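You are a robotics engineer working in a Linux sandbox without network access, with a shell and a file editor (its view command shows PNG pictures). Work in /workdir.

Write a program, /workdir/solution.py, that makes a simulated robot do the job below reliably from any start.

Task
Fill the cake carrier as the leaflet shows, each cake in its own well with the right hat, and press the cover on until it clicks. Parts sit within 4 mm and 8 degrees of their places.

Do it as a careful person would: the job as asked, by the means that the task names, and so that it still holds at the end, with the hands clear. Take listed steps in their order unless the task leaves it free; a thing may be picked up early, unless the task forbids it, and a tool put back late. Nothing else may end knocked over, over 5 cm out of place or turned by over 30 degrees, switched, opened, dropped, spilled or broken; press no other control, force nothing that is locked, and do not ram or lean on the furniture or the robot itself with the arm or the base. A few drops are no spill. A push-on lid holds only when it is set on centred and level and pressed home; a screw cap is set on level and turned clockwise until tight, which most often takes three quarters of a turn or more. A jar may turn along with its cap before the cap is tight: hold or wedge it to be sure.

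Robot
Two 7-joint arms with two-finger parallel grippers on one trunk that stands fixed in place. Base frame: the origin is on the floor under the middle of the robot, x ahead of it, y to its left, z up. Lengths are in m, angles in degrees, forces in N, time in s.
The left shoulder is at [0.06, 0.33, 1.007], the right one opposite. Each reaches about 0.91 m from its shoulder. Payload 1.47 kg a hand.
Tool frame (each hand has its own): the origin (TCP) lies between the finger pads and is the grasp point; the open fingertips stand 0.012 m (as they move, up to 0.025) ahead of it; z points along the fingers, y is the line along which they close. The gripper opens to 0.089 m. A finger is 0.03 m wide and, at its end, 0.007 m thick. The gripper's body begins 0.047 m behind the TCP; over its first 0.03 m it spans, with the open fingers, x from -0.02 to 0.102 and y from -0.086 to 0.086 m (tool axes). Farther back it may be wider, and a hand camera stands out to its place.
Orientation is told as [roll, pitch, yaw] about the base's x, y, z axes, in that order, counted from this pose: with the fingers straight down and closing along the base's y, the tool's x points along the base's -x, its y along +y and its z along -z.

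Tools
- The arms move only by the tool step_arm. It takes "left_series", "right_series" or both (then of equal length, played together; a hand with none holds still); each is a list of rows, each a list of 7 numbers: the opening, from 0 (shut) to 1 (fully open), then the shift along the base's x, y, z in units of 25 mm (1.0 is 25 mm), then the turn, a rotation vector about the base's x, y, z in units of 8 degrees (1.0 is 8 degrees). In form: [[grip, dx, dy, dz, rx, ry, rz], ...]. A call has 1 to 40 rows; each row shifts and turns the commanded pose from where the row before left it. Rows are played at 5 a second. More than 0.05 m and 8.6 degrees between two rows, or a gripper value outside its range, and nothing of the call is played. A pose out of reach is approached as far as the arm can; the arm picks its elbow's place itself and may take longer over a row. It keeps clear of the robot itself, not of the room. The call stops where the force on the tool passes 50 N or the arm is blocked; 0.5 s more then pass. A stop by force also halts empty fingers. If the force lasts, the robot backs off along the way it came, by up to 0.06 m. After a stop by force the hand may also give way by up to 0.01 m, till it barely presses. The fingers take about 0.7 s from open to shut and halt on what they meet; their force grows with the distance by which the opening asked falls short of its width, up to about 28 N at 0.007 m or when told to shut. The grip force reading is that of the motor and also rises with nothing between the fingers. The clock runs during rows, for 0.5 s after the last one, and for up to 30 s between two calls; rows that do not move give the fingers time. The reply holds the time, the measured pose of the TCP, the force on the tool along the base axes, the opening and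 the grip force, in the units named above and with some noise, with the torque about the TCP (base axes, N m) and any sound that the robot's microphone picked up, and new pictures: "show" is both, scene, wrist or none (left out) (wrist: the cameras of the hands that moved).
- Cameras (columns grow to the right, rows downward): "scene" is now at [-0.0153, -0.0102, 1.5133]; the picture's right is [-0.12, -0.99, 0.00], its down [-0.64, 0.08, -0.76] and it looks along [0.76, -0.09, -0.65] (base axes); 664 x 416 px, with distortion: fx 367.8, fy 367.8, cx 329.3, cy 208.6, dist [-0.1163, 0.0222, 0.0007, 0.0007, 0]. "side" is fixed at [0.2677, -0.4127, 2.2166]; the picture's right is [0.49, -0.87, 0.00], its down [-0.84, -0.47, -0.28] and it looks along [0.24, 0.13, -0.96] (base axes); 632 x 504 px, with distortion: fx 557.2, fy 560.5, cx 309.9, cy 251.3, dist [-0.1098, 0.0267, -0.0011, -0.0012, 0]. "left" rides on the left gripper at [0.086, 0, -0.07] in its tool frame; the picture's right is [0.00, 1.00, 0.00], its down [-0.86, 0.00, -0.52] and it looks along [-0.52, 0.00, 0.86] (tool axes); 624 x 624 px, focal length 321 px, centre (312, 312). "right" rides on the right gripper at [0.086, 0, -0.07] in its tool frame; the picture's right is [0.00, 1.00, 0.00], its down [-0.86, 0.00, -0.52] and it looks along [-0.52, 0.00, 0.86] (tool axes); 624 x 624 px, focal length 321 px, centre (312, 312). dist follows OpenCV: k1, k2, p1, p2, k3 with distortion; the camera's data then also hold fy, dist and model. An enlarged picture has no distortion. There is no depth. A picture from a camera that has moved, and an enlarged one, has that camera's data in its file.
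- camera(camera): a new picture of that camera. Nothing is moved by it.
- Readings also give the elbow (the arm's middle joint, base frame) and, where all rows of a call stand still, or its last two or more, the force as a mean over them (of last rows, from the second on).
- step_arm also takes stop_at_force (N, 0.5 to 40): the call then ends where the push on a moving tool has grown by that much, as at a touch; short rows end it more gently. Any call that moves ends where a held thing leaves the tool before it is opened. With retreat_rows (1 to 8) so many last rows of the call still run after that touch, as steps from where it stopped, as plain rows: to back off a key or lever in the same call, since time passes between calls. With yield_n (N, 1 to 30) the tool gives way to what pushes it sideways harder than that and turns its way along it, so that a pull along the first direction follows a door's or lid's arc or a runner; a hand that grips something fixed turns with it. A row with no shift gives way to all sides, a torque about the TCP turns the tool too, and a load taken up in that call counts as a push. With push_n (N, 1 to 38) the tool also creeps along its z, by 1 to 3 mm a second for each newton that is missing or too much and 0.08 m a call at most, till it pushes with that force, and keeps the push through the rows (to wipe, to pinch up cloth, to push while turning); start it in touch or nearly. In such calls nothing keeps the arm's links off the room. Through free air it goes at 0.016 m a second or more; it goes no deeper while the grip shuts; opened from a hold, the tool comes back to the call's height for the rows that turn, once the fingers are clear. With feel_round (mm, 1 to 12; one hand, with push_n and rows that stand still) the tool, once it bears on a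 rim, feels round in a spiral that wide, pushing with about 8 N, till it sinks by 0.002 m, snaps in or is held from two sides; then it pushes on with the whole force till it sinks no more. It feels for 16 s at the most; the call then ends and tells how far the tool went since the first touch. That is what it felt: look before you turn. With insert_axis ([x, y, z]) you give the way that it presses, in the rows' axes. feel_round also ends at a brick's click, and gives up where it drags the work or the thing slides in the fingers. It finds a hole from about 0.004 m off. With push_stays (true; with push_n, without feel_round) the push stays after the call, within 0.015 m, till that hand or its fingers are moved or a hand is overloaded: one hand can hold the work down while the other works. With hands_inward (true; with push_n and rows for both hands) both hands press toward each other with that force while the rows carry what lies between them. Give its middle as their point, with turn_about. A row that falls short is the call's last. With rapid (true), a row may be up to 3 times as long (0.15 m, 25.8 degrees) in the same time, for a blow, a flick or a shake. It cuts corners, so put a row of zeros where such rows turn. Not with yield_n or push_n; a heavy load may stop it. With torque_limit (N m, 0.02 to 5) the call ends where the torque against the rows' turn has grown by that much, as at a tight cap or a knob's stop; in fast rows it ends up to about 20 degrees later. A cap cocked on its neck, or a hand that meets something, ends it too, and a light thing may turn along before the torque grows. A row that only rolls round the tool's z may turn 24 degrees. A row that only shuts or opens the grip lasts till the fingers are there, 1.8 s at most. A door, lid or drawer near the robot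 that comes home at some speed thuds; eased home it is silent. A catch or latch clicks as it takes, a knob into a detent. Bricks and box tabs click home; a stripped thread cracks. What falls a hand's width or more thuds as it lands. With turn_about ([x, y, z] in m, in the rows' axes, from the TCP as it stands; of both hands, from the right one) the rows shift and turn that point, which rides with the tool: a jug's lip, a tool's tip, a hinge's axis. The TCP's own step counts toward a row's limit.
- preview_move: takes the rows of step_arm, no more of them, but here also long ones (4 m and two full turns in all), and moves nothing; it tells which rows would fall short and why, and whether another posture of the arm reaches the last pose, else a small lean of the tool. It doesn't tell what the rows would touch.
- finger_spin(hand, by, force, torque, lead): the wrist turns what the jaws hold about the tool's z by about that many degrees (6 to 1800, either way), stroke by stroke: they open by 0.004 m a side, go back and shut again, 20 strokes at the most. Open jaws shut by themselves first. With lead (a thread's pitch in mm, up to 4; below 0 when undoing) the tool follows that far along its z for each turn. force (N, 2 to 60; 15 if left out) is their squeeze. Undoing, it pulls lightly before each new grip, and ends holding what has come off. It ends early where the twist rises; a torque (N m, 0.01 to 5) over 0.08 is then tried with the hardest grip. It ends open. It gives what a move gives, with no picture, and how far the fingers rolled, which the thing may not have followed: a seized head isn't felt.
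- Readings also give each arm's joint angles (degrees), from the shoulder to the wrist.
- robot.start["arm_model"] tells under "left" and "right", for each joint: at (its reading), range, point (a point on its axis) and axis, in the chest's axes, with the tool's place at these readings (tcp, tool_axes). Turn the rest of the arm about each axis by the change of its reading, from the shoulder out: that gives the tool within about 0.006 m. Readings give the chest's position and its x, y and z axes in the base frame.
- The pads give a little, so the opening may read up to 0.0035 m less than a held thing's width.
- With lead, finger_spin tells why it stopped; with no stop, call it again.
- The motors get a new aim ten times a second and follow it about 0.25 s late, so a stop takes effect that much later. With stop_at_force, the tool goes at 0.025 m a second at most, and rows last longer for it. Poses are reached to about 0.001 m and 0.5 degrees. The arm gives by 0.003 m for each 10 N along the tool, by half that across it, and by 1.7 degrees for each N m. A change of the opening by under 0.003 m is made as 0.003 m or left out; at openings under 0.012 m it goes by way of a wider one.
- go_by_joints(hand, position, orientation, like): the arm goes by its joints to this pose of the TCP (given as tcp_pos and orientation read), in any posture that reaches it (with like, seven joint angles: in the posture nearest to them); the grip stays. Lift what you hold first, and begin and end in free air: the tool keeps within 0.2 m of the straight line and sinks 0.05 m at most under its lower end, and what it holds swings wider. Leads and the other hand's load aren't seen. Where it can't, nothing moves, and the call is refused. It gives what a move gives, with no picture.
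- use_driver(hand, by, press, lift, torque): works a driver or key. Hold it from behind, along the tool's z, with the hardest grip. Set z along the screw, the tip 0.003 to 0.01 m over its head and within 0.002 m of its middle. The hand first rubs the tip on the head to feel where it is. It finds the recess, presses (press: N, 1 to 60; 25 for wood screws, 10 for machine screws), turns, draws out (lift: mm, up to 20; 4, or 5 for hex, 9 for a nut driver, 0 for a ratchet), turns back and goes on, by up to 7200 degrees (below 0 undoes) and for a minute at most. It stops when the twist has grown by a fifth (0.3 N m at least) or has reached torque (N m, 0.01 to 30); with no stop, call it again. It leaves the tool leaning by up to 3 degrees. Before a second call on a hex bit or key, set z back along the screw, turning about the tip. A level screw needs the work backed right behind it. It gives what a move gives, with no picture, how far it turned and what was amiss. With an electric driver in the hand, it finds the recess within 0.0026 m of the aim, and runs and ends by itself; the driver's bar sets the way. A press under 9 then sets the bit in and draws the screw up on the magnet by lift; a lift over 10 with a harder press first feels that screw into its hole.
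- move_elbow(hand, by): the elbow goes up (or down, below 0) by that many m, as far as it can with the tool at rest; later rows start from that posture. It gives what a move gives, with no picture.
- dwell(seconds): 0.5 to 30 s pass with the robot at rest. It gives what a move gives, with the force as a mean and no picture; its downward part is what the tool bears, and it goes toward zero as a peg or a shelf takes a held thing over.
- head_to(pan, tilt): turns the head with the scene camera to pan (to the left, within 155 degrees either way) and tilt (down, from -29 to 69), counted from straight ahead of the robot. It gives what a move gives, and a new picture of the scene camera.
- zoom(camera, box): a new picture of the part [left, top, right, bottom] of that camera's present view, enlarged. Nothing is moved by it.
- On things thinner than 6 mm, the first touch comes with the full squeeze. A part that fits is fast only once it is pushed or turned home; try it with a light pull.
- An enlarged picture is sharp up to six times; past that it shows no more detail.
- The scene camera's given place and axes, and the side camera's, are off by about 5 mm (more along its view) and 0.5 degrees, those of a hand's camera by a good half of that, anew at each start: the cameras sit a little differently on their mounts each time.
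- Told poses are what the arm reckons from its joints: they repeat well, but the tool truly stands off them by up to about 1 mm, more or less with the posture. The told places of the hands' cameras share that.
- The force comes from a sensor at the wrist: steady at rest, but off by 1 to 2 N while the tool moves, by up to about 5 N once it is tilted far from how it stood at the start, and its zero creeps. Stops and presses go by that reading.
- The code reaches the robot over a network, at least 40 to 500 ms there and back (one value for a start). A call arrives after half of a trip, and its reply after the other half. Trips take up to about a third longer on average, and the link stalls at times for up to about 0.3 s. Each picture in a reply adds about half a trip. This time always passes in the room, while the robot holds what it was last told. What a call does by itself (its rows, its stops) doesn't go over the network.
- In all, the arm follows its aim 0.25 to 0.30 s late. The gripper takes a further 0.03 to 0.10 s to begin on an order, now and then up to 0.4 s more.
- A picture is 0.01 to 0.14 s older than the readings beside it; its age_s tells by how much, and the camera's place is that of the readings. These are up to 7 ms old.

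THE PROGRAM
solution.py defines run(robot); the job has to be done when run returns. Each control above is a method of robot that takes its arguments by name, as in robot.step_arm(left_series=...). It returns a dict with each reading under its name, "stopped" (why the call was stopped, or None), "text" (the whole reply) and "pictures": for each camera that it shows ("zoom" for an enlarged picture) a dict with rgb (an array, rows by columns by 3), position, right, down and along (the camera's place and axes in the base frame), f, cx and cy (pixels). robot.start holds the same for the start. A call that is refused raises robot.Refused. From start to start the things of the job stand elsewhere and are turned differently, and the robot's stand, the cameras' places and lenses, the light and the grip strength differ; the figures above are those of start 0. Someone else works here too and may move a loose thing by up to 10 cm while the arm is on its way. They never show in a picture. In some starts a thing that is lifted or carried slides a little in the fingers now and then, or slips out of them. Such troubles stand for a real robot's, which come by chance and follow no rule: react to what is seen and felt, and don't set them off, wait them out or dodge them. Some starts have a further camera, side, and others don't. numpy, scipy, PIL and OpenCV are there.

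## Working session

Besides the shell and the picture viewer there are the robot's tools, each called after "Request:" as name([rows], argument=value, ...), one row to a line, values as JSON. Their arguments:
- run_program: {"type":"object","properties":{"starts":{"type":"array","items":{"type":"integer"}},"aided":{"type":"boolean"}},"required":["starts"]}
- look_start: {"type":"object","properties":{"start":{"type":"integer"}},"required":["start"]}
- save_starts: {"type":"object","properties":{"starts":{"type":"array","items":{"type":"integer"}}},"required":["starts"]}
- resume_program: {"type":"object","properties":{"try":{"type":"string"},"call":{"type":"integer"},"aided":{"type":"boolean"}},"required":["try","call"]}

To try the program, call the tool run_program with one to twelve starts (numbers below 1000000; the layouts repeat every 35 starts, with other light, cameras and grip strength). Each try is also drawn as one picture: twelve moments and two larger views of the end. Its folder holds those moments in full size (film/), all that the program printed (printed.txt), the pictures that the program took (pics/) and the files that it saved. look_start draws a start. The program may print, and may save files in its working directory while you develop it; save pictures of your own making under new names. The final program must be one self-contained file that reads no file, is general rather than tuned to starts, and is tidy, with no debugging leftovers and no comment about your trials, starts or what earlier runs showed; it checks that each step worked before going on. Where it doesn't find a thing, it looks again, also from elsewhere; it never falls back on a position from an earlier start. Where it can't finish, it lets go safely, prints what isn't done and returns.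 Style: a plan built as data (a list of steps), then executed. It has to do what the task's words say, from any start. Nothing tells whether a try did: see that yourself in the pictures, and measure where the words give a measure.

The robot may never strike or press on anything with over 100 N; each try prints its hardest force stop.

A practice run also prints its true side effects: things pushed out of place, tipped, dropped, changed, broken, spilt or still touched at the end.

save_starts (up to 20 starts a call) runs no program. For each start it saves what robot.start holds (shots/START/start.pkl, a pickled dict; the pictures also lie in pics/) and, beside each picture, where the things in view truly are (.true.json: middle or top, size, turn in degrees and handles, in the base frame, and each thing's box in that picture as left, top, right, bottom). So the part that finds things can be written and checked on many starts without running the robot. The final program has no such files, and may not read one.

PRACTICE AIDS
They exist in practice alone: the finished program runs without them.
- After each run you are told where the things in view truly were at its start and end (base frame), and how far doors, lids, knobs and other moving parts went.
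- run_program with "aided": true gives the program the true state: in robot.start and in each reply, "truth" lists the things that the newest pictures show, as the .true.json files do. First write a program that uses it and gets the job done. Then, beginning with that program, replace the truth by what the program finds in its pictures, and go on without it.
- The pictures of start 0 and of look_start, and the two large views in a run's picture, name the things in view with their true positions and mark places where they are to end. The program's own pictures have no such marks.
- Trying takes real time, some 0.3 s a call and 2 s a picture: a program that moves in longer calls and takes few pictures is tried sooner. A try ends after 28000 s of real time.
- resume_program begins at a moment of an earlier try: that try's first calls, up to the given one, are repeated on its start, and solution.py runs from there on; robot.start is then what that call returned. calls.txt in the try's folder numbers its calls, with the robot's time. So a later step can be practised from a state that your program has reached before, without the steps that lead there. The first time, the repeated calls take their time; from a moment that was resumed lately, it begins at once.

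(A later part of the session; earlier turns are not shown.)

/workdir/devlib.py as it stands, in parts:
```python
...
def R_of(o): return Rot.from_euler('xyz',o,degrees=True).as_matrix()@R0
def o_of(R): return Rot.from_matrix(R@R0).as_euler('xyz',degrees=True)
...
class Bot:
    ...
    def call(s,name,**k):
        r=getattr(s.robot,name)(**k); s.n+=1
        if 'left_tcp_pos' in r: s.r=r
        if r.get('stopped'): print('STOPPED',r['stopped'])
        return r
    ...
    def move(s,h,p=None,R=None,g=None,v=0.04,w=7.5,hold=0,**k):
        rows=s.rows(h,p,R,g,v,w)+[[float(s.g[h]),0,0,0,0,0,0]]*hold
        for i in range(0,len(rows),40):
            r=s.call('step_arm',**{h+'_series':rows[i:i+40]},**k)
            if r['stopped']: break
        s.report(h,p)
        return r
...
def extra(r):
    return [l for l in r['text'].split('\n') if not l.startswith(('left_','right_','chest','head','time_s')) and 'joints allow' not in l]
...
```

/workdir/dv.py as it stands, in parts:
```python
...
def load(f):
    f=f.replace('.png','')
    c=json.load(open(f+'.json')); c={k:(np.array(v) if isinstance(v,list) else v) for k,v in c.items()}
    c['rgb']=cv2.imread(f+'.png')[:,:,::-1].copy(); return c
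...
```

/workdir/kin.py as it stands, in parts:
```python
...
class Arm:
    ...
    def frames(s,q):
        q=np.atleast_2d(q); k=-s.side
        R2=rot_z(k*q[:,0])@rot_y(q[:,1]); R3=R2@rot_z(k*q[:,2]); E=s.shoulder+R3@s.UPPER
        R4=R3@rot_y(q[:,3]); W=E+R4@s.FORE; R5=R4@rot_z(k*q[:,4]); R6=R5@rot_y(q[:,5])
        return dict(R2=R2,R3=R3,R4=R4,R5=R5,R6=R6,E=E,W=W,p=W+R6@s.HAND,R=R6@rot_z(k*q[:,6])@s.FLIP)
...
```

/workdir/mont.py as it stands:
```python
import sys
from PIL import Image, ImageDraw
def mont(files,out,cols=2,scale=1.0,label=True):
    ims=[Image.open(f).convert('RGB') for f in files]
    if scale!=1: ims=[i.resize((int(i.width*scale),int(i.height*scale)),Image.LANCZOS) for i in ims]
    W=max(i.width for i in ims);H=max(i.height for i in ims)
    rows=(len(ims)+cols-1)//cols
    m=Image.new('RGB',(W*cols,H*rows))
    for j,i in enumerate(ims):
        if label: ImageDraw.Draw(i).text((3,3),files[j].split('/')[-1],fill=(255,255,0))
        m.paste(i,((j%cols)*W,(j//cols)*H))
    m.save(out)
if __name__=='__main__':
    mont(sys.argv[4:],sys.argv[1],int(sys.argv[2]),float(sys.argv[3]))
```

Request:
resume_program(try="009_start4", call=43, aided=true)

```text
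start 4: the program crashed; ended at 85 s after 10 calls; force stops 0; side effects: pc hat0 is still touched; picture: runs/011_start4/film.png
truly, at the start (base frame, m): teal carrier base middle [0.659, -0.071, 0.751], turned 177.0 degrees; white six well insert middle [0.774, 0.298, 0.761], turned -84.0 degrees; lemon bite cake middle [0.628, 0.291, 0.767], turned -17.0 degrees; blue hat pick middle [0.486, -0.261, 0.75], turned 105.0 degrees; red velvet bite cake middle [0.483, 0.375, 0.766], turned -114.0 degrees; green hat pick middle [0.497, -0.16, 0.75], turned -2.0 degrees; chocolate bite cake middle [0.618, 0.392, 0.767], turned 1.0 degrees; pink hat pick middle [0.765, 0.072, 0.75], turned -90.0 degrees; chocolate bite cake middle [0.607, 0.205, 0.767], turned -90.0 degrees; pink hat pick middle [0.472, -0.107, 0.75], turned -11.0 degrees; red velvet bite cake middle [0.513, 0.162, 0.767], turned -154.0 degrees; green hat pick middle [0.49, -0.028, 0.751], turned 1.0 degrees; lemon bite cake middle [0.526, 0.294, 0.767], turned -90.0 degrees; blue hat pick middle [0.486, -0.362, 0.75], turned 134.0 degrees; clear carrier cover middle [0.784, -0.353, 0.811], turned 160.0 degrees; small baking sheet middle [0.567, 0.293, 0.742], turned -90.0 degrees
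truly, at the end (base frame, m): teal carrier base middle [0.659, -0.071, 0.751], turned 177.0 degrees; white six well insert middle [0.66, -0.071, 0.765], turned 177.0 degrees; lemon bite cake middle [0.584, -0.107, 0.767], turned -57.0 degrees; blue hat pick middle [0.515, -0.25, 0.986], turned -125.0 degrees; red velvet bite cake middle [0.483, 0.375, 0.766], turned -114.0 degrees; green hat pick middle [0.497, -0.16, 0.75], turned -2.0 degrees; chocolate bite cake middle [0.618, 0.392, 0.767], turned 1.0 degrees; pink hat pick middle [0.765, 0.072, 0.75], turned -90.0 degrees; chocolate bite cake middle [0.607, 0.205, 0.767], turned -90.0 degrees; pink hat pick middle [0.472, -0.107, 0.75], turned -11.0 degrees; red velvet bite cake middle [0.513, 0.162, 0.767], turned -154.0 degrees; green hat pick middle [0.49, -0.028, 0.751], turned 1.0 degrees; lemon bite cake middle [0.587, -0.027, 0.767], turned -130.0 degrees; blue hat pick middle [0.486, -0.362, 0.75], turned 134.0 degrees; clear carrier cover middle [0.784, -0.353, 0.811], turned 160.0 degrees; pick block middle [0.557, -0.324, 0.752], turned -89.0 degrees
3, -27.1, 2.6] F [0.0, -0.3, 0.5] w 0.0887 0.0 q [8.8, -3.3, -6.5, 155.7, -43.8, 0.7, -136.6] err [-0.4 -0.2  0.2] 
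3 73.5 right [0.4825, -0.2607, 0.7817] [0.3, -26.8, 2.3] F [-0.2, -0.5, 0.3] w 0.042 0.0 q [-3.1, 12.1, 2.0, 140.4, -114.9, -1.6, -68.3] err [-0.   0.5 -0.3] 
STOPPED stopped in row 6 (right hand): the force on the tool changed by as much as was asked; the commanded pose now lies on the row's line, as far along as the tool got
4 75.8 right [0.4832, -0.2608, 0.7684] [0.3, -26.8, 2.4] F [0.0, -0.4, 1.0] w 0.042 0.1 q [-7.0, 15.0, 7.0, 138.5, -122.9, 0.2, -60.2] err [0.7 0.4 2.4] 
touch [ 0.00066701  0.00035137 -0.00158569]
5 76.7 right [0.4833, -0.262, 0.7691] [-0.3, -27.3, 2.6] F [0.1, -0.1, 0.3] w 0.042 0.1 q [-7.3, 14.6, 7.6, 138.8, -123.7, 1.0, -59.5] err [ 0.1 -1.2 -0.8] 
6 78.5 right [0.4833, -0.2617, 0.7703] [-0.3, -27.4, 2.6] F [-0.1, -0.5, 3.3] w 0.0239 16.4 q [-7.4, 14.4, 7.7, 138.9, -123.9, 1.0, -59.2]  
7 80.4 right [0.482, -0.2605, 0.8694] [0.0, -27.0, 2.6] F [0.3, -0.4, 0.6] w 0.0239 15.9 q [13.1, -9.8, -6.9, 156.9, -24.9, 6.5, -152.4] err [-0.5  0.7 -0.6] 
   T blue hat pick [0.485, -0.26, 0.849] 104.0 103
   T blue hat pick [0.486, -0.362, 0.75] 134.0 103
axis [-0.00583885 -0.00385943  0.99997551]
plan [ -2.7 -24.6  14.4 146.4  -0.   28.   12. ]
9 84.8 right [0.4997, -0.2502, 0.9999] [-0.1, 30.1, 179.8] F [-0.1, -0.4, 0.5] w 0.0239 15.9 q [-2.1, -24.7, 13.8, 146.6, -0.5, 27.9, 12.4] err [-0.3 -0.2 -0.1] 
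plan [ 19.6  41.5  11.7 135.6   0.4 -72.8  -8. ]
Traceback (most recent call last):
  File "solution.py", line 148, in run
    goto(b,"right",[0.5,-0.25,1.0],tool(0,30,180-spin)); goto(b,"right",c2+[0,0,0.07],R2); r=b.look('right')
                                                         ~~~~^^^^^^^^^^^^^^^^^^^^^^^^^^^^
  File "solution.py", line 117, in goto
    r=b.call('go_by_joints',hand=h,position=[float(x) for x in p],orientation=[float(x) for x in o_of(R)],like=[float(x) for x in np.degrees(q)])
  File "solution.py", line 79, in call
    r=getattr(s.robot,name)(**k); s.n+=1
Refused: it found no way there; nothing moved
```

```bash
cd /workdir; sed 's/ q \[[^]]*\]//' runs/011_start4/printed.txt | grep -v '^\[\]' | cut -c1-130 | grep -v "0.486, -0.362";  python3 mont.py pics/m.png 3 0.7 $(ls runs/011_start4/pics/*_zoom.png | tail -6)
```

```text
Tv -0.004419013589918489
plan [  19.8  -26.2  -15.3  147.4  -18.4   29.1 -162. ]
1 70.6 right [0.4996, -0.3001, 1.0] [-0.1, -30.1, 0.1] F [-0.1, -0.6, 0.6] w 0.0887 0.1 err [-0.4 -0.1  0. ] 
plan [   3.6   -3.3   -0.8  156.1  -39.7    0.3 -140. ]
2 72.1 right [0.4821, -0.2614, 0.8402] [-0.3, -27.1, 2.6] F [0.0, -0.3, 0.5] w 0.0887 0.0 err [-0.4 -0.2  0.2] 
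3 73.5 right [0.4825, -0.2607, 0.7817] [0.3, -26.8, 2.3] F [-0.2, -0.5, 0.3] w 0.042 0.0 err [-0.   0.5 -0.3] 
STOPPED stopped in row 6 (right hand): the force on the tool changed by as much as was asked; the commanded pose now lies on the r
4 75.8 right [0.4832, -0.2608, 0.7684] [0.3, -26.8, 2.4] F [0.0, -0.4, 1.0] w 0.042 0.1 err [0.7 0.4 2.4] 
touch [ 0.00066701  0.00035137 -0.00158569]
5 76.7 right [0.4833, -0.262, 0.7691] [-0.3, -27.3, 2.6] F [0.1, -0.1, 0.3] w 0.042 0.1 err [ 0.1 -1.2 -0.8] 
6 78.5 right [0.4833, -0.2617, 0.7703] [-0.3, -27.4, 2.6] F [-0.1, -0.5, 3.3] w 0.0239 16.4  
7 80.4 right [0.482, -0.2605, 0.8694] [0.0, -27.0, 2.6] F [0.3, -0.4, 0.6] w 0.0239 15.9 err [-0.5  0.7 -0.6] 
   T blue hat pick [0.485, -0.26, 0.849] 104.0 103
axis [-0.00583885 -0.00385943  0.99997551]
plan [ -2.7 -24.6  14.4 146.4  -0.   28.   12. ]
9 84.8 right [0.4997, -0.2502, 0.9999] [-0.1, 30.1, 179.8] F [-0.1, -0.4, 0.5] w 0.0239 15.9 err [-0.3 -0.2 -0.1] 
plan [ 19.6  41.5  11.7 135.6   0.4 -72.8  -8. ]
Traceback (most recent call last):
  File "solution.py", line 148, in run
    goto(b,"right",[0.5,-0.25,1.0],tool(0,30,180-spin)); goto(b,"right",c2+[0,0,0.07],R2); r=b.look('right')
                                                         ~~~~^^^^^^^^^^^^^^^^^^^^^^^^^^^^
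  File "solution.py", line 117, in goto
    r=b.call('go_by_joints',hand=h,position=[float(x) for x in p],orientation=[float(x) for x in o_of(R)],like=[float(x) for x in 
  File "solution.py", line 79, in call
    r=getattr(s.robot,name)(**k); s.n+=1
Refused: it found no way there; nothing movedls: cannot access 'runs/011_start4/pics/*_zoom.png': No such file or directory
Traceback (most recent call last):
  File "/workdir/mont.py", line 14, in <module>
    mont(sys.argv[4:],sys.argv[1],int(sys.argv[2]),float(sys.argv[3]))
    ~~~~^^^^^^^^^^^^^^^^^^^^^^^^^^^^^^^^^^^^^^^^^^^^^^^^^^^^^^^^^^^^^^
  File "/workdir/mont.py", line 6, in mont
    W=max(i.width for i in ims);H=max(i.height for i in ims)
ValueError: max() iterable argument is empty
```

View /workdir/pics/m.png

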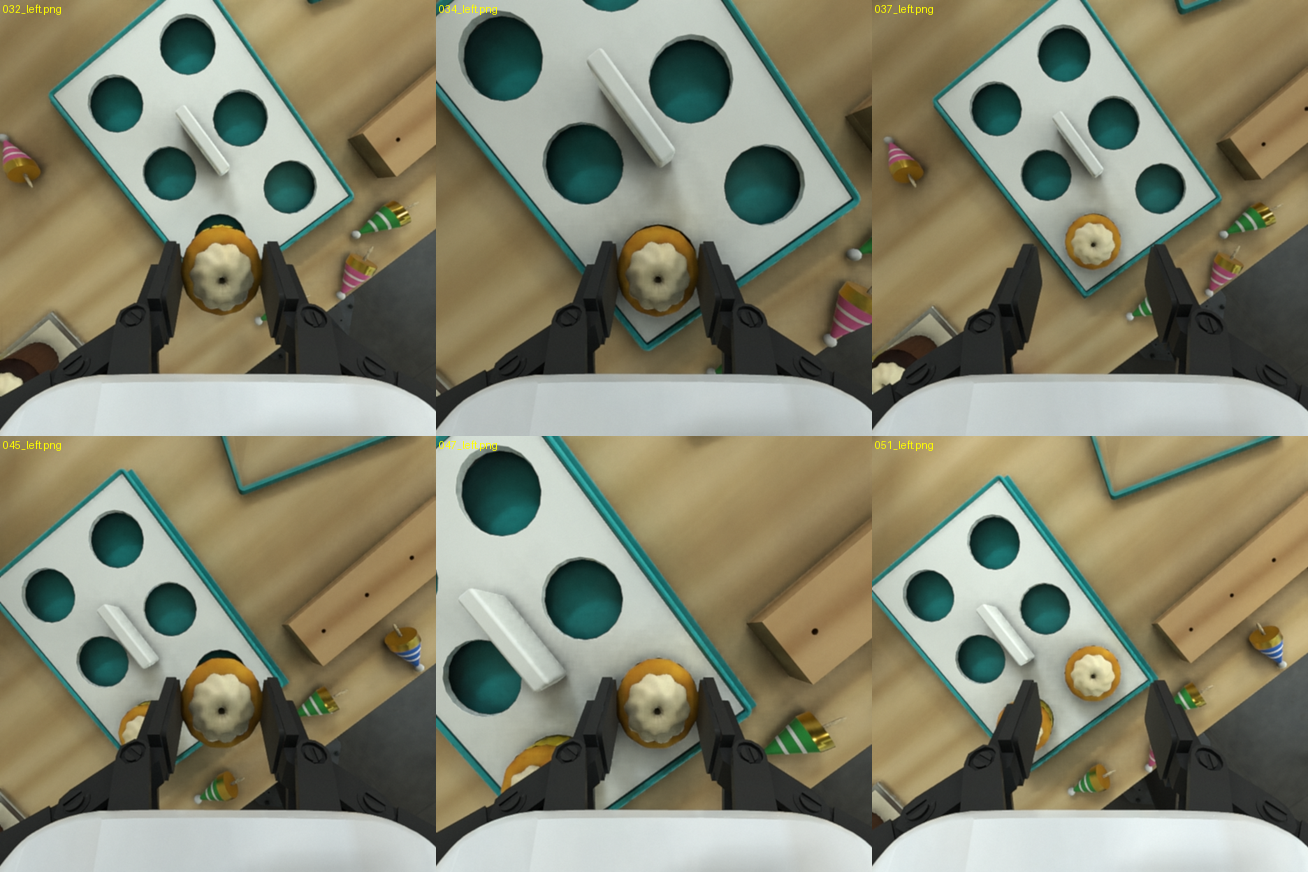

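```bash
cd /workdir; cp exp.py exp_hat.py; cat > exp.py <<'E'
def run(robot):
    b=Bot(robot); A=Arm(robot.start,'right')
    def go(q):
        F=A.frames(np.radians(q))
        try:
            t=b.r['time_s']
            r=b.call('go_by_joints',hand='right',position=[float(x) for x in F['p'][0]],orientation=[float(x) for x in o_of(F['R'][0])],like=[float(x) for x in q])
            print(q,F['p'][0].round(2),'->',np.round(r['right_joint angles']).astype(int),round(r['time_s']-t,1),extra(r) or '')
        except robot.Refused as e: print(q,F['p'][0].round(2),'refused',e)
    for q6 in (0,-30,-45,-55,-62,-68,-74,-80,-88): go([-20,10,0,130,0,q6,0])
    for q6 in (-40,0,50,90,110,130,150): go([-20,0,0,80,0,q6,0])
    for q6 in (90,70,90,110,130,150): go([-20,0,0,80,0,q6,170])
    for q in ([-20,0,0,100,0,60,0],[-20,-30,0,140,0,40,0],[-20,-40,0,160,0,30,0],[-20,-50,0,170,0,30,0],[-20,-50,0,175,0,30,0],[-20,-20,0,130,90,60,0],[-20,-20,0,130,165,60,0],[-20,-20,0,130,-165,60,0]): go(q)
E
cat kin.py devlib.py exp.py > solution.py
```

```text
(no output)
```

Request:
resume_program(try="009_start4", call=43)

```text
start 4: the program ran to its end; ended at 121 s after 30 calls; force stops 0; side effects: none; picture: runs/012_start4/film.png
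truly, at the start (base frame, m): teal carrier base middle [0.659, -0.071, 0.751], turned 177.0 degrees; white six well insert middle [0.774, 0.298, 0.761], turned -84.0 degrees; lemon bite cake middle [0.628, 0.291, 0.767], turned -17.0 degrees; blue hat pick middle [0.486, -0.261, 0.75], turned 105.0 degrees; red velvet bite cake middle [0.483, 0.375, 0.766], turned -114.0 degrees; green hat pick middle [0.497, -0.16, 0.75], turned -2.0 degrees; chocolate bite cake middle [0.618, 0.392, 0.767], turned 1.0 degrees; pink hat pick middle [0.765, 0.072, 0.75], turned -90.0 degrees; chocolate bite cake middle [0.607, 0.205, 0.767], turned -90.0 degrees; pink hat pick middle [0.472, -0.107, 0.75], turned -11.0 degrees; red velvet bite cake middle [0.513, 0.162, 0.767], turned -154.0 degrees; green hat pick middle [0.49, -0.028, 0.751], turned 1.0 degrees; lemon bite cake middle [0.526, 0.294, 0.767], turned -90.0 degrees; blue hat pick middle [0.486, -0.362, 0.75], turned 134.0 degrees; clear carrier cover middle [0.784, -0.353, 0.811], turned 160.0 degrees; small baking sheet middle [0.567, 0.293, 0.742], turned -90.0 degrees
truly, at the end (base frame, m): teal carrier base middle [0.659, -0.071, 0.751], turned 177.0 degrees; white six well insert middle [0.66, -0.071, 0.765], turned 177.0 degrees; lemon bite cake middle [0.584, -0.107, 0.767], turned -57.0 degrees; blue hat pick middle [0.486, -0.261, 0.75], turned 105.0 degrees; red velvet bite cake middle [0.483, 0.375, 0.766], turned -114.0 degrees; green hat pick middle [0.497, -0.16, 0.75], turned -2.0 degrees; chocolate bite cake middle [0.618, 0.392, 0.767], turned 1.0 degrees; pink hat pick middle [0.765, 0.072, 0.75], turned -90.0 degrees; chocolate bite cake middle [0.607, 0.205, 0.767], turned -90.0 degrees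; pink hat pick middle [0.472, -0.107, 0.75], turned -11.0 degrees; red velvet bite cake middle [0.513, 0.162, 0.767], turned -154.0 degrees; green hat pick middle [0.49, -0.028, 0.751], turned 1.0 degrees; lemon bite cake middle [0.587, -0.027, 0.767], turned -130.0 degrees; blue hat pick middle [0.486, -0.362, 0.75], turned 134.0 degrees; clear carrier cover middle [0.784, -0.353, 0.811], turned 160.0 degrees; small baking sheet middle [0.567, 0.293, 0.742], turned -90.0 degrees
130, 0, -30, 0] [ 0.66 -0.55  1.06] -> [-22  10   2 130   1 -30  -1] 1.5 
[-20, 10, 0, 130, 0, -45, 0] [ 0.66 -0.55  1.13] -> [-22  10   2 130   0 -44  -1] 1.2 
[-20, 10, 0, 130, 0, -55, 0] [ 0.64 -0.54  1.17] -> [-22  10   2 130   0 -55   0] 1.1 
[-20, 10, 0, 130, 0, -62, 0] [ 0.63 -0.54  1.2 ] -> [-22  10   2 130   0 -62   0] 1.0 
[-20, 10, 0, 130, 0, -68, 0] [ 0.62 -0.53  1.22] -> [-22  10   2 130   0 -68   0] 1.0 
[-20, 10, 0, 130, 0, -74, 0] [ 0.6  -0.53  1.24] -> [-22  10   2 130   0 -74   0] 1.0 
[-20, 10, 0, 130, 0, -80, 0] [ 0.58 -0.52  1.26] -> [-22  10   2 130   0 -80   0] 1.0 
[-20, 10, 0, 130, 0, -88, 0] [ 0.56 -0.51  1.29] -> [-22  10   2 130   0 -88   0] 1.0 
[-20, 0, 0, 80, 0, -40, 0] [ 0.51 -0.49  1.67] -> [-20   0   0  80   0 -40   0] 2.0 
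[-20, 0, 0, 80, 0, 0, 0] [ 0.63 -0.54  1.55] -> [-20   0   0  80  -1   0   1] 1.7 
[-20, 0, 0, 80, 0, 50, 0] [ 0.64 -0.54  1.34] -> [-19   0  -1  81   0  49   0] 1.8 
[-20, 0, 0, 80, 0, 90, 0] [ 0.52 -0.5   1.21] -> [-19   0  -1  80   0  90   0] 1.7 
[-20, 0, 0, 80, 0, 110, 0] [ 0.44 -0.47  1.18] -> [-19   0  -1  80   0 110   0] 1.3 
[-20, 0, 0, 80, 0, 130, 0] [ 0.36 -0.44  1.18] -> [-18   0  -2  80   0 130   0] 1.2 
[-20, 0, 0, 80, 0, 150, 0] [ 0.28 -0.41  1.22] -> [-18   0  -2  80   0 150   0] 1.3 
[-20, 0, 0, 80, 0, 90, 170] [ 0.52 -0.5   1.21] -> [-17   0  -3  80   0  90 170] 4.2 
[-20, 0, 0, 80, 0, 70, 170] [ 0.59 -0.52  1.26] -> [-17   0  -3  80   0  70 170] 1.2 
[-20, 0, 0, 80, 0, 90, 170] [ 0.52 -0.5   1.21] -> [-17   0  -3  80   0  90 170] 1.3 
[-20, 0, 0, 80, 0, 110, 170] [ 0.44 -0.47  1.18] -> [-17   0  -3  80   0 110 170] 1.3 
[-20, 0, 0, 80, 0, 130, 170] [ 0.36 -0.44  1.18] -> [-17   0  -3  80   0 130 170] 1.3 
[-20, 0, 0, 80, 0, 150, 170] [ 0.28 -0.41  1.22] -> [-16   0  -4  80   0 150 170] 1.3 
[-20, 0, 0, 100, 0, 60, 0] [ 0.59 -0.52  1.11] -> [-16   0  -4 100   0  60   0] 4.2 
[-20, -30, 0, 140, 0, 40, 0] [ 0.47 -0.48  1.07] -> [-19 -30  -1 140  -1  40   1] 1.6 
[-20, -40, 0, 160, 0, 30, 0] [ 0.41 -0.46  0.99] -> [-19 -40  -1 160  -1  30   1] 1.3 
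[-20, -50, 0, 170, 0, 30, 0] [ 0.37 -0.44  0.96] -> [-19 -50  -1 170  -1  30   1] 1.2 
[-20, -50, 0, 175, 0, 30, 0] [ 0.35 -0.44  0.91] -> [-20 -50  -1 175  -1  30   1] 1.2 
[-20, -20, 0, 130, 90, 60, 0] [ 0.57 -0.33  1.19] -> [-20 -20   0 130  90  60   0] 2.6 
[-20, -20, 0, 130, 165, 60, 0] [ 0.58 -0.47  1.35] -> [-17 -20  -3 130 164  60  -1] 2.3 
[-20, -20, 0, 130, -165, 60, 0] [ 0.55 -0.56  1.35] -> [ -19  -20   -1  130 -165   60    0] 7.3
```

```bash
cd /workdir; cat runs/012_start4/printed.txt | cut -c1-150
```

```text
[-20, 10, 0, 130, 0, 0, 0] [ 0.62 -0.53  0.93] -> [-18  10  -2 130   2   0  -1] 2.1 
[-20, 10, 0, 130, 0, -30, 0] [ 0.66 -0.55  1.06] -> [-22  10   2 130   1 -30  -1] 1.5 
[-20, 10, 0, 130, 0, -45, 0] [ 0.66 -0.55  1.13] -> [-22  10   2 130   0 -44  -1] 1.2 
[-20, 10, 0, 130, 0, -55, 0] [ 0.64 -0.54  1.17] -> [-22  10   2 130   0 -55   0] 1.1 
[-20, 10, 0, 130, 0, -62, 0] [ 0.63 -0.54  1.2 ] -> [-22  10   2 130   0 -62   0] 1.0 
[-20, 10, 0, 130, 0, -68, 0] [ 0.62 -0.53  1.22] -> [-22  10   2 130   0 -68   0] 1.0 
[-20, 10, 0, 130, 0, -74, 0] [ 0.6  -0.53  1.24] -> [-22  10   2 130   0 -74   0] 1.0 
[-20, 10, 0, 130, 0, -80, 0] [ 0.58 -0.52  1.26] -> [-22  10   2 130   0 -80   0] 1.0 
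[-20, 10, 0, 130, 0, -88, 0] [ 0.56 -0.51  1.29] -> [-22  10   2 130   0 -88   0] 1.0 
[-20, 0, 0, 80, 0, -40, 0] [ 0.51 -0.49  1.67] -> [-20   0   0  80   0 -40   0] 2.0 
[-20, 0, 0, 80, 0, 0, 0] [ 0.63 -0.54  1.55] -> [-20   0   0  80  -1   0   1] 1.7 
[-20, 0, 0, 80, 0, 50, 0] [ 0.64 -0.54  1.34] -> [-19   0  -1  81   0  49   0] 1.8 
[-20, 0, 0, 80, 0, 90, 0] [ 0.52 -0.5   1.21] -> [-19   0  -1  80   0  90   0] 1.7 
[-20, 0, 0, 80, 0, 110, 0] [ 0.44 -0.47  1.18] -> [-19   0  -1  80   0 110   0] 1.3 
[-20, 0, 0, 80, 0, 130, 0] [ 0.36 -0.44  1.18] -> [-18   0  -2  80   0 130   0] 1.2 
[-20, 0, 0, 80, 0, 150, 0] [ 0.28 -0.41  1.22] -> [-18   0  -2  80   0 150   0] 1.3 
[-20, 0, 0, 80, 0, 90, 170] [ 0.52 -0.5   1.21] -> [-17   0  -3  80   0  90 170] 4.2 
[-20, 0, 0, 80, 0, 70, 170] [ 0.59 -0.52  1.26] -> [-17   0  -3  80   0  70 170] 1.2 
[-20, 0, 0, 80, 0, 90, 170] [ 0.52 -0.5   1.21] -> [-17   0  -3  80   0  90 170] 1.3 
[-20, 0, 0, 80, 0, 110, 170] [ 0.44 -0.47  1.18] -> [-17   0  -3  80   0 110 170] 1.3 
[-20, 0, 0, 80, 0, 130, 170] [ 0.36 -0.44  1.18] -> [-17   0  -3  80   0 130 170] 1.3 
[-20, 0, 0, 80, 0, 150, 170] [ 0.28 -0.41  1.22] -> [-16   0  -4  80   0 150 170] 1.3 
[-20, 0, 0, 100, 0, 60, 0] [ 0.59 -0.52  1.11] -> [-16   0  -4 100   0  60   0] 4.2 
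[-20, -30, 0, 140, 0, 40, 0] [ 0.47 -0.48  1.07] -> [-19 -30  -1 140  -1  40   1] 1.6 
[-20, -40, 0, 160, 0, 30, 0] [ 0.41 -0.46  0.99] -> [-19 -40  -1 160  -1  30   1] 1.3 
[-20, -50, 0, 170, 0, 30, 0] [ 0.37 -0.44  0.96] -> [-19 -50  -1 170  -1  30   1] 1.2 
[-20, -50, 0, 175, 0, 30, 0] [ 0.35 -0.44  0.91] -> [-20 -50  -1 175  -1  30   1] 1.2 
[-20, -20, 0, 130, 90, 60, 0] [ 0.57 -0.33  1.19] -> [-20 -20   0 130  90  60   0] 2.6 
[-20, -20, 0, 130, 165, 60, 0] [ 0.58 -0.47  1.35] -> [-17 -20  -3 130 164  60  -1] 2.3 
[-20, -20, 0, 130, -165, 60, 0] [ 0.55 -0.56  1.35] -> [ -19  -20   -1  130 -165   60    0] 7.3 
```

```bash
cd /workdir; python3 - <<'E'
import pickle
from dv import *
from kin import *
from devlib import *
d=pickle.load(open(f'shots/4/start.pkl','rb'))
A=Arm(d,'right')
a=np.array([-2.1, -24.7, 13.8, 146.6, -0.5, 27.9, 12.4]);b=np.array([ 19.6,41.5,11.7,135.6,0.4,-72.8,-8.])
F=A.frames(np.radians(a+(b-a)*np.linspace(0,1,6)[:,None]))
print(np.hstack([F['p'],F['W'],F['E']]))
R=F['R'][-1]; print(o_of(R)); print(R_of(o_of(R))-R)
E
```

```text
[[ 0.4995 -0.2498  1.      0.3115 -0.2662  1.1762 -0.0156 -0.3147  1.2945]
 [ 0.5537 -0.1953  0.9825  0.3453 -0.2459  1.1263  0.0514 -0.3182  1.3043]
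 [ 0.5882 -0.1419  0.9602  0.367  -0.2215  1.067   0.1185 -0.3114  1.2983]
 [ 0.6022 -0.095   0.9338  0.3742 -0.196   1.0007  0.181  -0.295   1.2767]
 [ 0.5957 -0.0587  0.9042  0.3654 -0.1727  0.9301  0.2346 -0.271   1.2408]
 [ 0.569  -0.0361  0.8733  0.3404 -0.1553  0.8583  0.2756 -0.2419  1.1924]]
[   0.114    76.3699 -149.979 ]
[[-0.  0. -0.]
 [-0.  0.  0.]
 [-0.  0.  0.]]
```

```bash
cd /workdir; tail -3 runs/011_start4/calls.txt; cat > exp.py <<'E'
def run(robot):
    b=Bot(robot); A=Arm(robot.start,'right')
    home=[-2.1, -24.7, 13.8, 146.6, -0.5, 27.9, 12.4]
    def go(q,like=True):
        F=A.frames(np.radians(q))
        try:
            t=b.r['time_s']
            r=b.call('go_by_joints',hand='right',position=[float(x) for x in F['p'][0]],orientation=[float(x) for x in o_of(F['R'][0])],**(dict(like=[float(x) for x in q]) if like else {}))
            print(np.round(q),F['p'][0].round(2),'->',np.round(r['right_joint angles']).astype(int),round(r['time_s']-t,1),extra(r) or '')
            return True
        except robot.Refused as e: print(np.round(q),F['p'][0].round(2),'refused',e)
    T=np.array([19.6,41.5,11.7,135.6,0.4,-72.8,-8.]); H=np.array(home)
    if go(T,False): go(H)
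    for f in (1,0.95,0.9,0.8,0.6):
        if go(H+(T-H)*f):
            for g in np.arange(f+0.05,1.01,0.05): go(H+(T-H)*g)
            break
    p=A.frames(np.radians(T)); 
    b.move('right',p['p'][0],p['R'][0],v=0.02)
    go(T); go(H)
E
cat kin.py devlib.py exp.py > solution.py
```

```text
50 80.4 s step_arm
51 80.6 s camera
52 84.8 s go_by_joints
```

Request:
resume_program(try="011_start4", call=52)

```text
start 4: the program ran to its end; ended at 108 s after 18 calls; force stops 0; side effects: none; picture: runs/013_start4/film.png
truly, at the start (base frame, m): teal carrier base middle [0.659, -0.071, 0.751], turned 177.0 degrees; white six well insert middle [0.774, 0.298, 0.761], turned -84.0 degrees; lemon bite cake middle [0.628, 0.291, 0.767], turned -17.0 degrees; blue hat pick middle [0.486, -0.261, 0.75], turned 105.0 degrees; red velvet bite cake middle [0.483, 0.375, 0.766], turned -114.0 degrees; green hat pick middle [0.497, -0.16, 0.75], turned -2.0 degrees; chocolate bite cake middle [0.618, 0.392, 0.767], turned 1.0 degrees; pink hat pick middle [0.765, 0.072, 0.75], turned -90.0 degrees; chocolate bite cake middle [0.607, 0.205, 0.767], turned -90.0 degrees; pink hat pick middle [0.472, -0.107, 0.75], turned -11.0 degrees; red velvet bite cake middle [0.513, 0.162, 0.767], turned -154.0 degrees; green hat pick middle [0.49, -0.028, 0.751], turned 1.0 degrees; lemon bite cake middle [0.526, 0.294, 0.767], turned -90.0 degrees; blue hat pick middle [0.486, -0.362, 0.75], turned 134.0 degrees; clear carrier cover middle [0.784, -0.353, 0.811], turned 160.0 degrees; small baking sheet middle [0.567, 0.293, 0.742], turned -90.0 degrees
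truly, at the end (base frame, m): teal carrier base middle [0.659, -0.071, 0.751], turned 177.0 degrees; white six well insert middle [0.66, -0.071, 0.765], turned 177.0 degrees; lemon bite cake middle [0.584, -0.107, 0.767], turned -57.0 degrees; blue hat pick middle [0.587, -0.027, 0.806], turned -106.0 degrees; red velvet bite cake middle [0.483, 0.375, 0.766], turned -114.0 degrees; green hat pick middle [0.497, -0.16, 0.75], turned -2.0 degrees; chocolate bite cake middle [0.618, 0.392, 0.767], turned 1.0 degrees; pink hat pick middle [0.765, 0.072, 0.75], turned -90.0 degrees; chocolate bite cake middle [0.607, 0.205, 0.767], turned -90.0 degrees; pink hat pick middle [0.472, -0.107, 0.75], turned -11.0 degrees; red velvet bite cake middle [0.513, 0.162, 0.767], turned -154.0 degrees; green hat pick middle [0.49, -0.028, 0.751], turned 1.0 degrees; lemon bite cake middle [0.587, -0.028, 0.767], turned -130.0 degrees; blue hat pick middle [0.486, -0.362, 0.75], turned 134.0 degrees; clear carrier cover middle [0.784, -0.353, 0.811], turned 160.0 degrees; pick block middle [0.557, -0.324, 0.752], turned -89.0 degrees
[ 20.  42.  12. 136.   0. -73.  -8.] [ 0.57 -0.04  0.87] -> [-118  -48  144  136    0  -73   26] 3.7 
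[ -2. -25.  14. 147.  -0.  28.  12.] [ 0.5  -0.25  1.  ] -> [ -2 -25  14 147   0  28  12] 3.8 
[ 20.  42.  12. 136.   0. -73.  -8.] [ 0.57 -0.04  0.87] refused it found no way there; nothing moved
[ 19.  38.  12. 136.   0. -68.  -7.] [ 0.58 -0.04  0.88] refused it found no way there; nothing moved
[ 17.  35.  12. 137.   0. -63.  -6.] [ 0.58 -0.05  0.89] refused it found no way there; nothing moved
[ 15.  28.  12. 138.   0. -53.  -4.] [ 0.6  -0.06  0.9 ] refused it found no way there; nothing moved
[ 11.  15.  13. 140.   0. -33.   0.] [ 0.6  -0.1   0.93] -> [  8  15  16 140   1 -33  -2] 2.7 
[ 12.  18.  12. 139.   0. -38.  -1.] [ 0.6  -0.08  0.93] -> [ 10  18  15 140   2 -37  -3] 1.0 
[ 13.  22.  12. 139.   0. -43.  -2.] [ 0.6  -0.08  0.92] -> [ 13  22  12 139   1 -42  -2] 1.0 
[ 14.  25.  12. 138.   0. -48.  -3.] [ 0.6  -0.07  0.91] -> [ 14  25  12 138   1 -47  -3] 1.0 
[ 15.  28.  12. 138.   0. -53.  -4.] [ 0.6  -0.06  0.9 ] -> [ 15  28  12 138   1 -52  -4] 1.0 
[ 16.  32.  12. 137.   0. -58.  -5.] [ 0.59 -0.05  0.9 ] -> [ 16  32  12 137   0 -58  -5] 1.0 
[ 17.  35.  12. 137.   0. -63.  -6.] [ 0.58 -0.05  0.89] -> [ 17  35  12 137   0 -63  -6] 1.0 
[ 19.  38.  12. 136.   0. -68.  -7.] [ 0.58 -0.04  0.88] -> [ 18  38  12 136   0 -68  -7] 0.9 
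[ 20.  42.  12. 136.   0. -73.  -8.] [ 0.57 -0.04  0.87] -> [ 19  41  12 136   0 -73  -8] 1.0 
12 104.3 right [0.5687, -0.0355, 0.872] [-0.1, 76.2, -150.2] F [0.5, -0.2, 0.6] w 0.0239 0.0 q [19.3, 41.6, 12.2, 135.6, 0.5, -72.7, -8.3] err [-0.2  0.6 -1.3] 
[ 20.  42.  12. 136.   0. -73.  -8.] [ 0.57 -0.04  0.87] -> [ 19  41  12 136   0 -73  -8] 0.9 
[ -2. -25.  14. 147.  -0.  28.  12.] [ 0.5  -0.25  1.  ] -> [  0 -25  12 146  -2  28  14] 2.9
```

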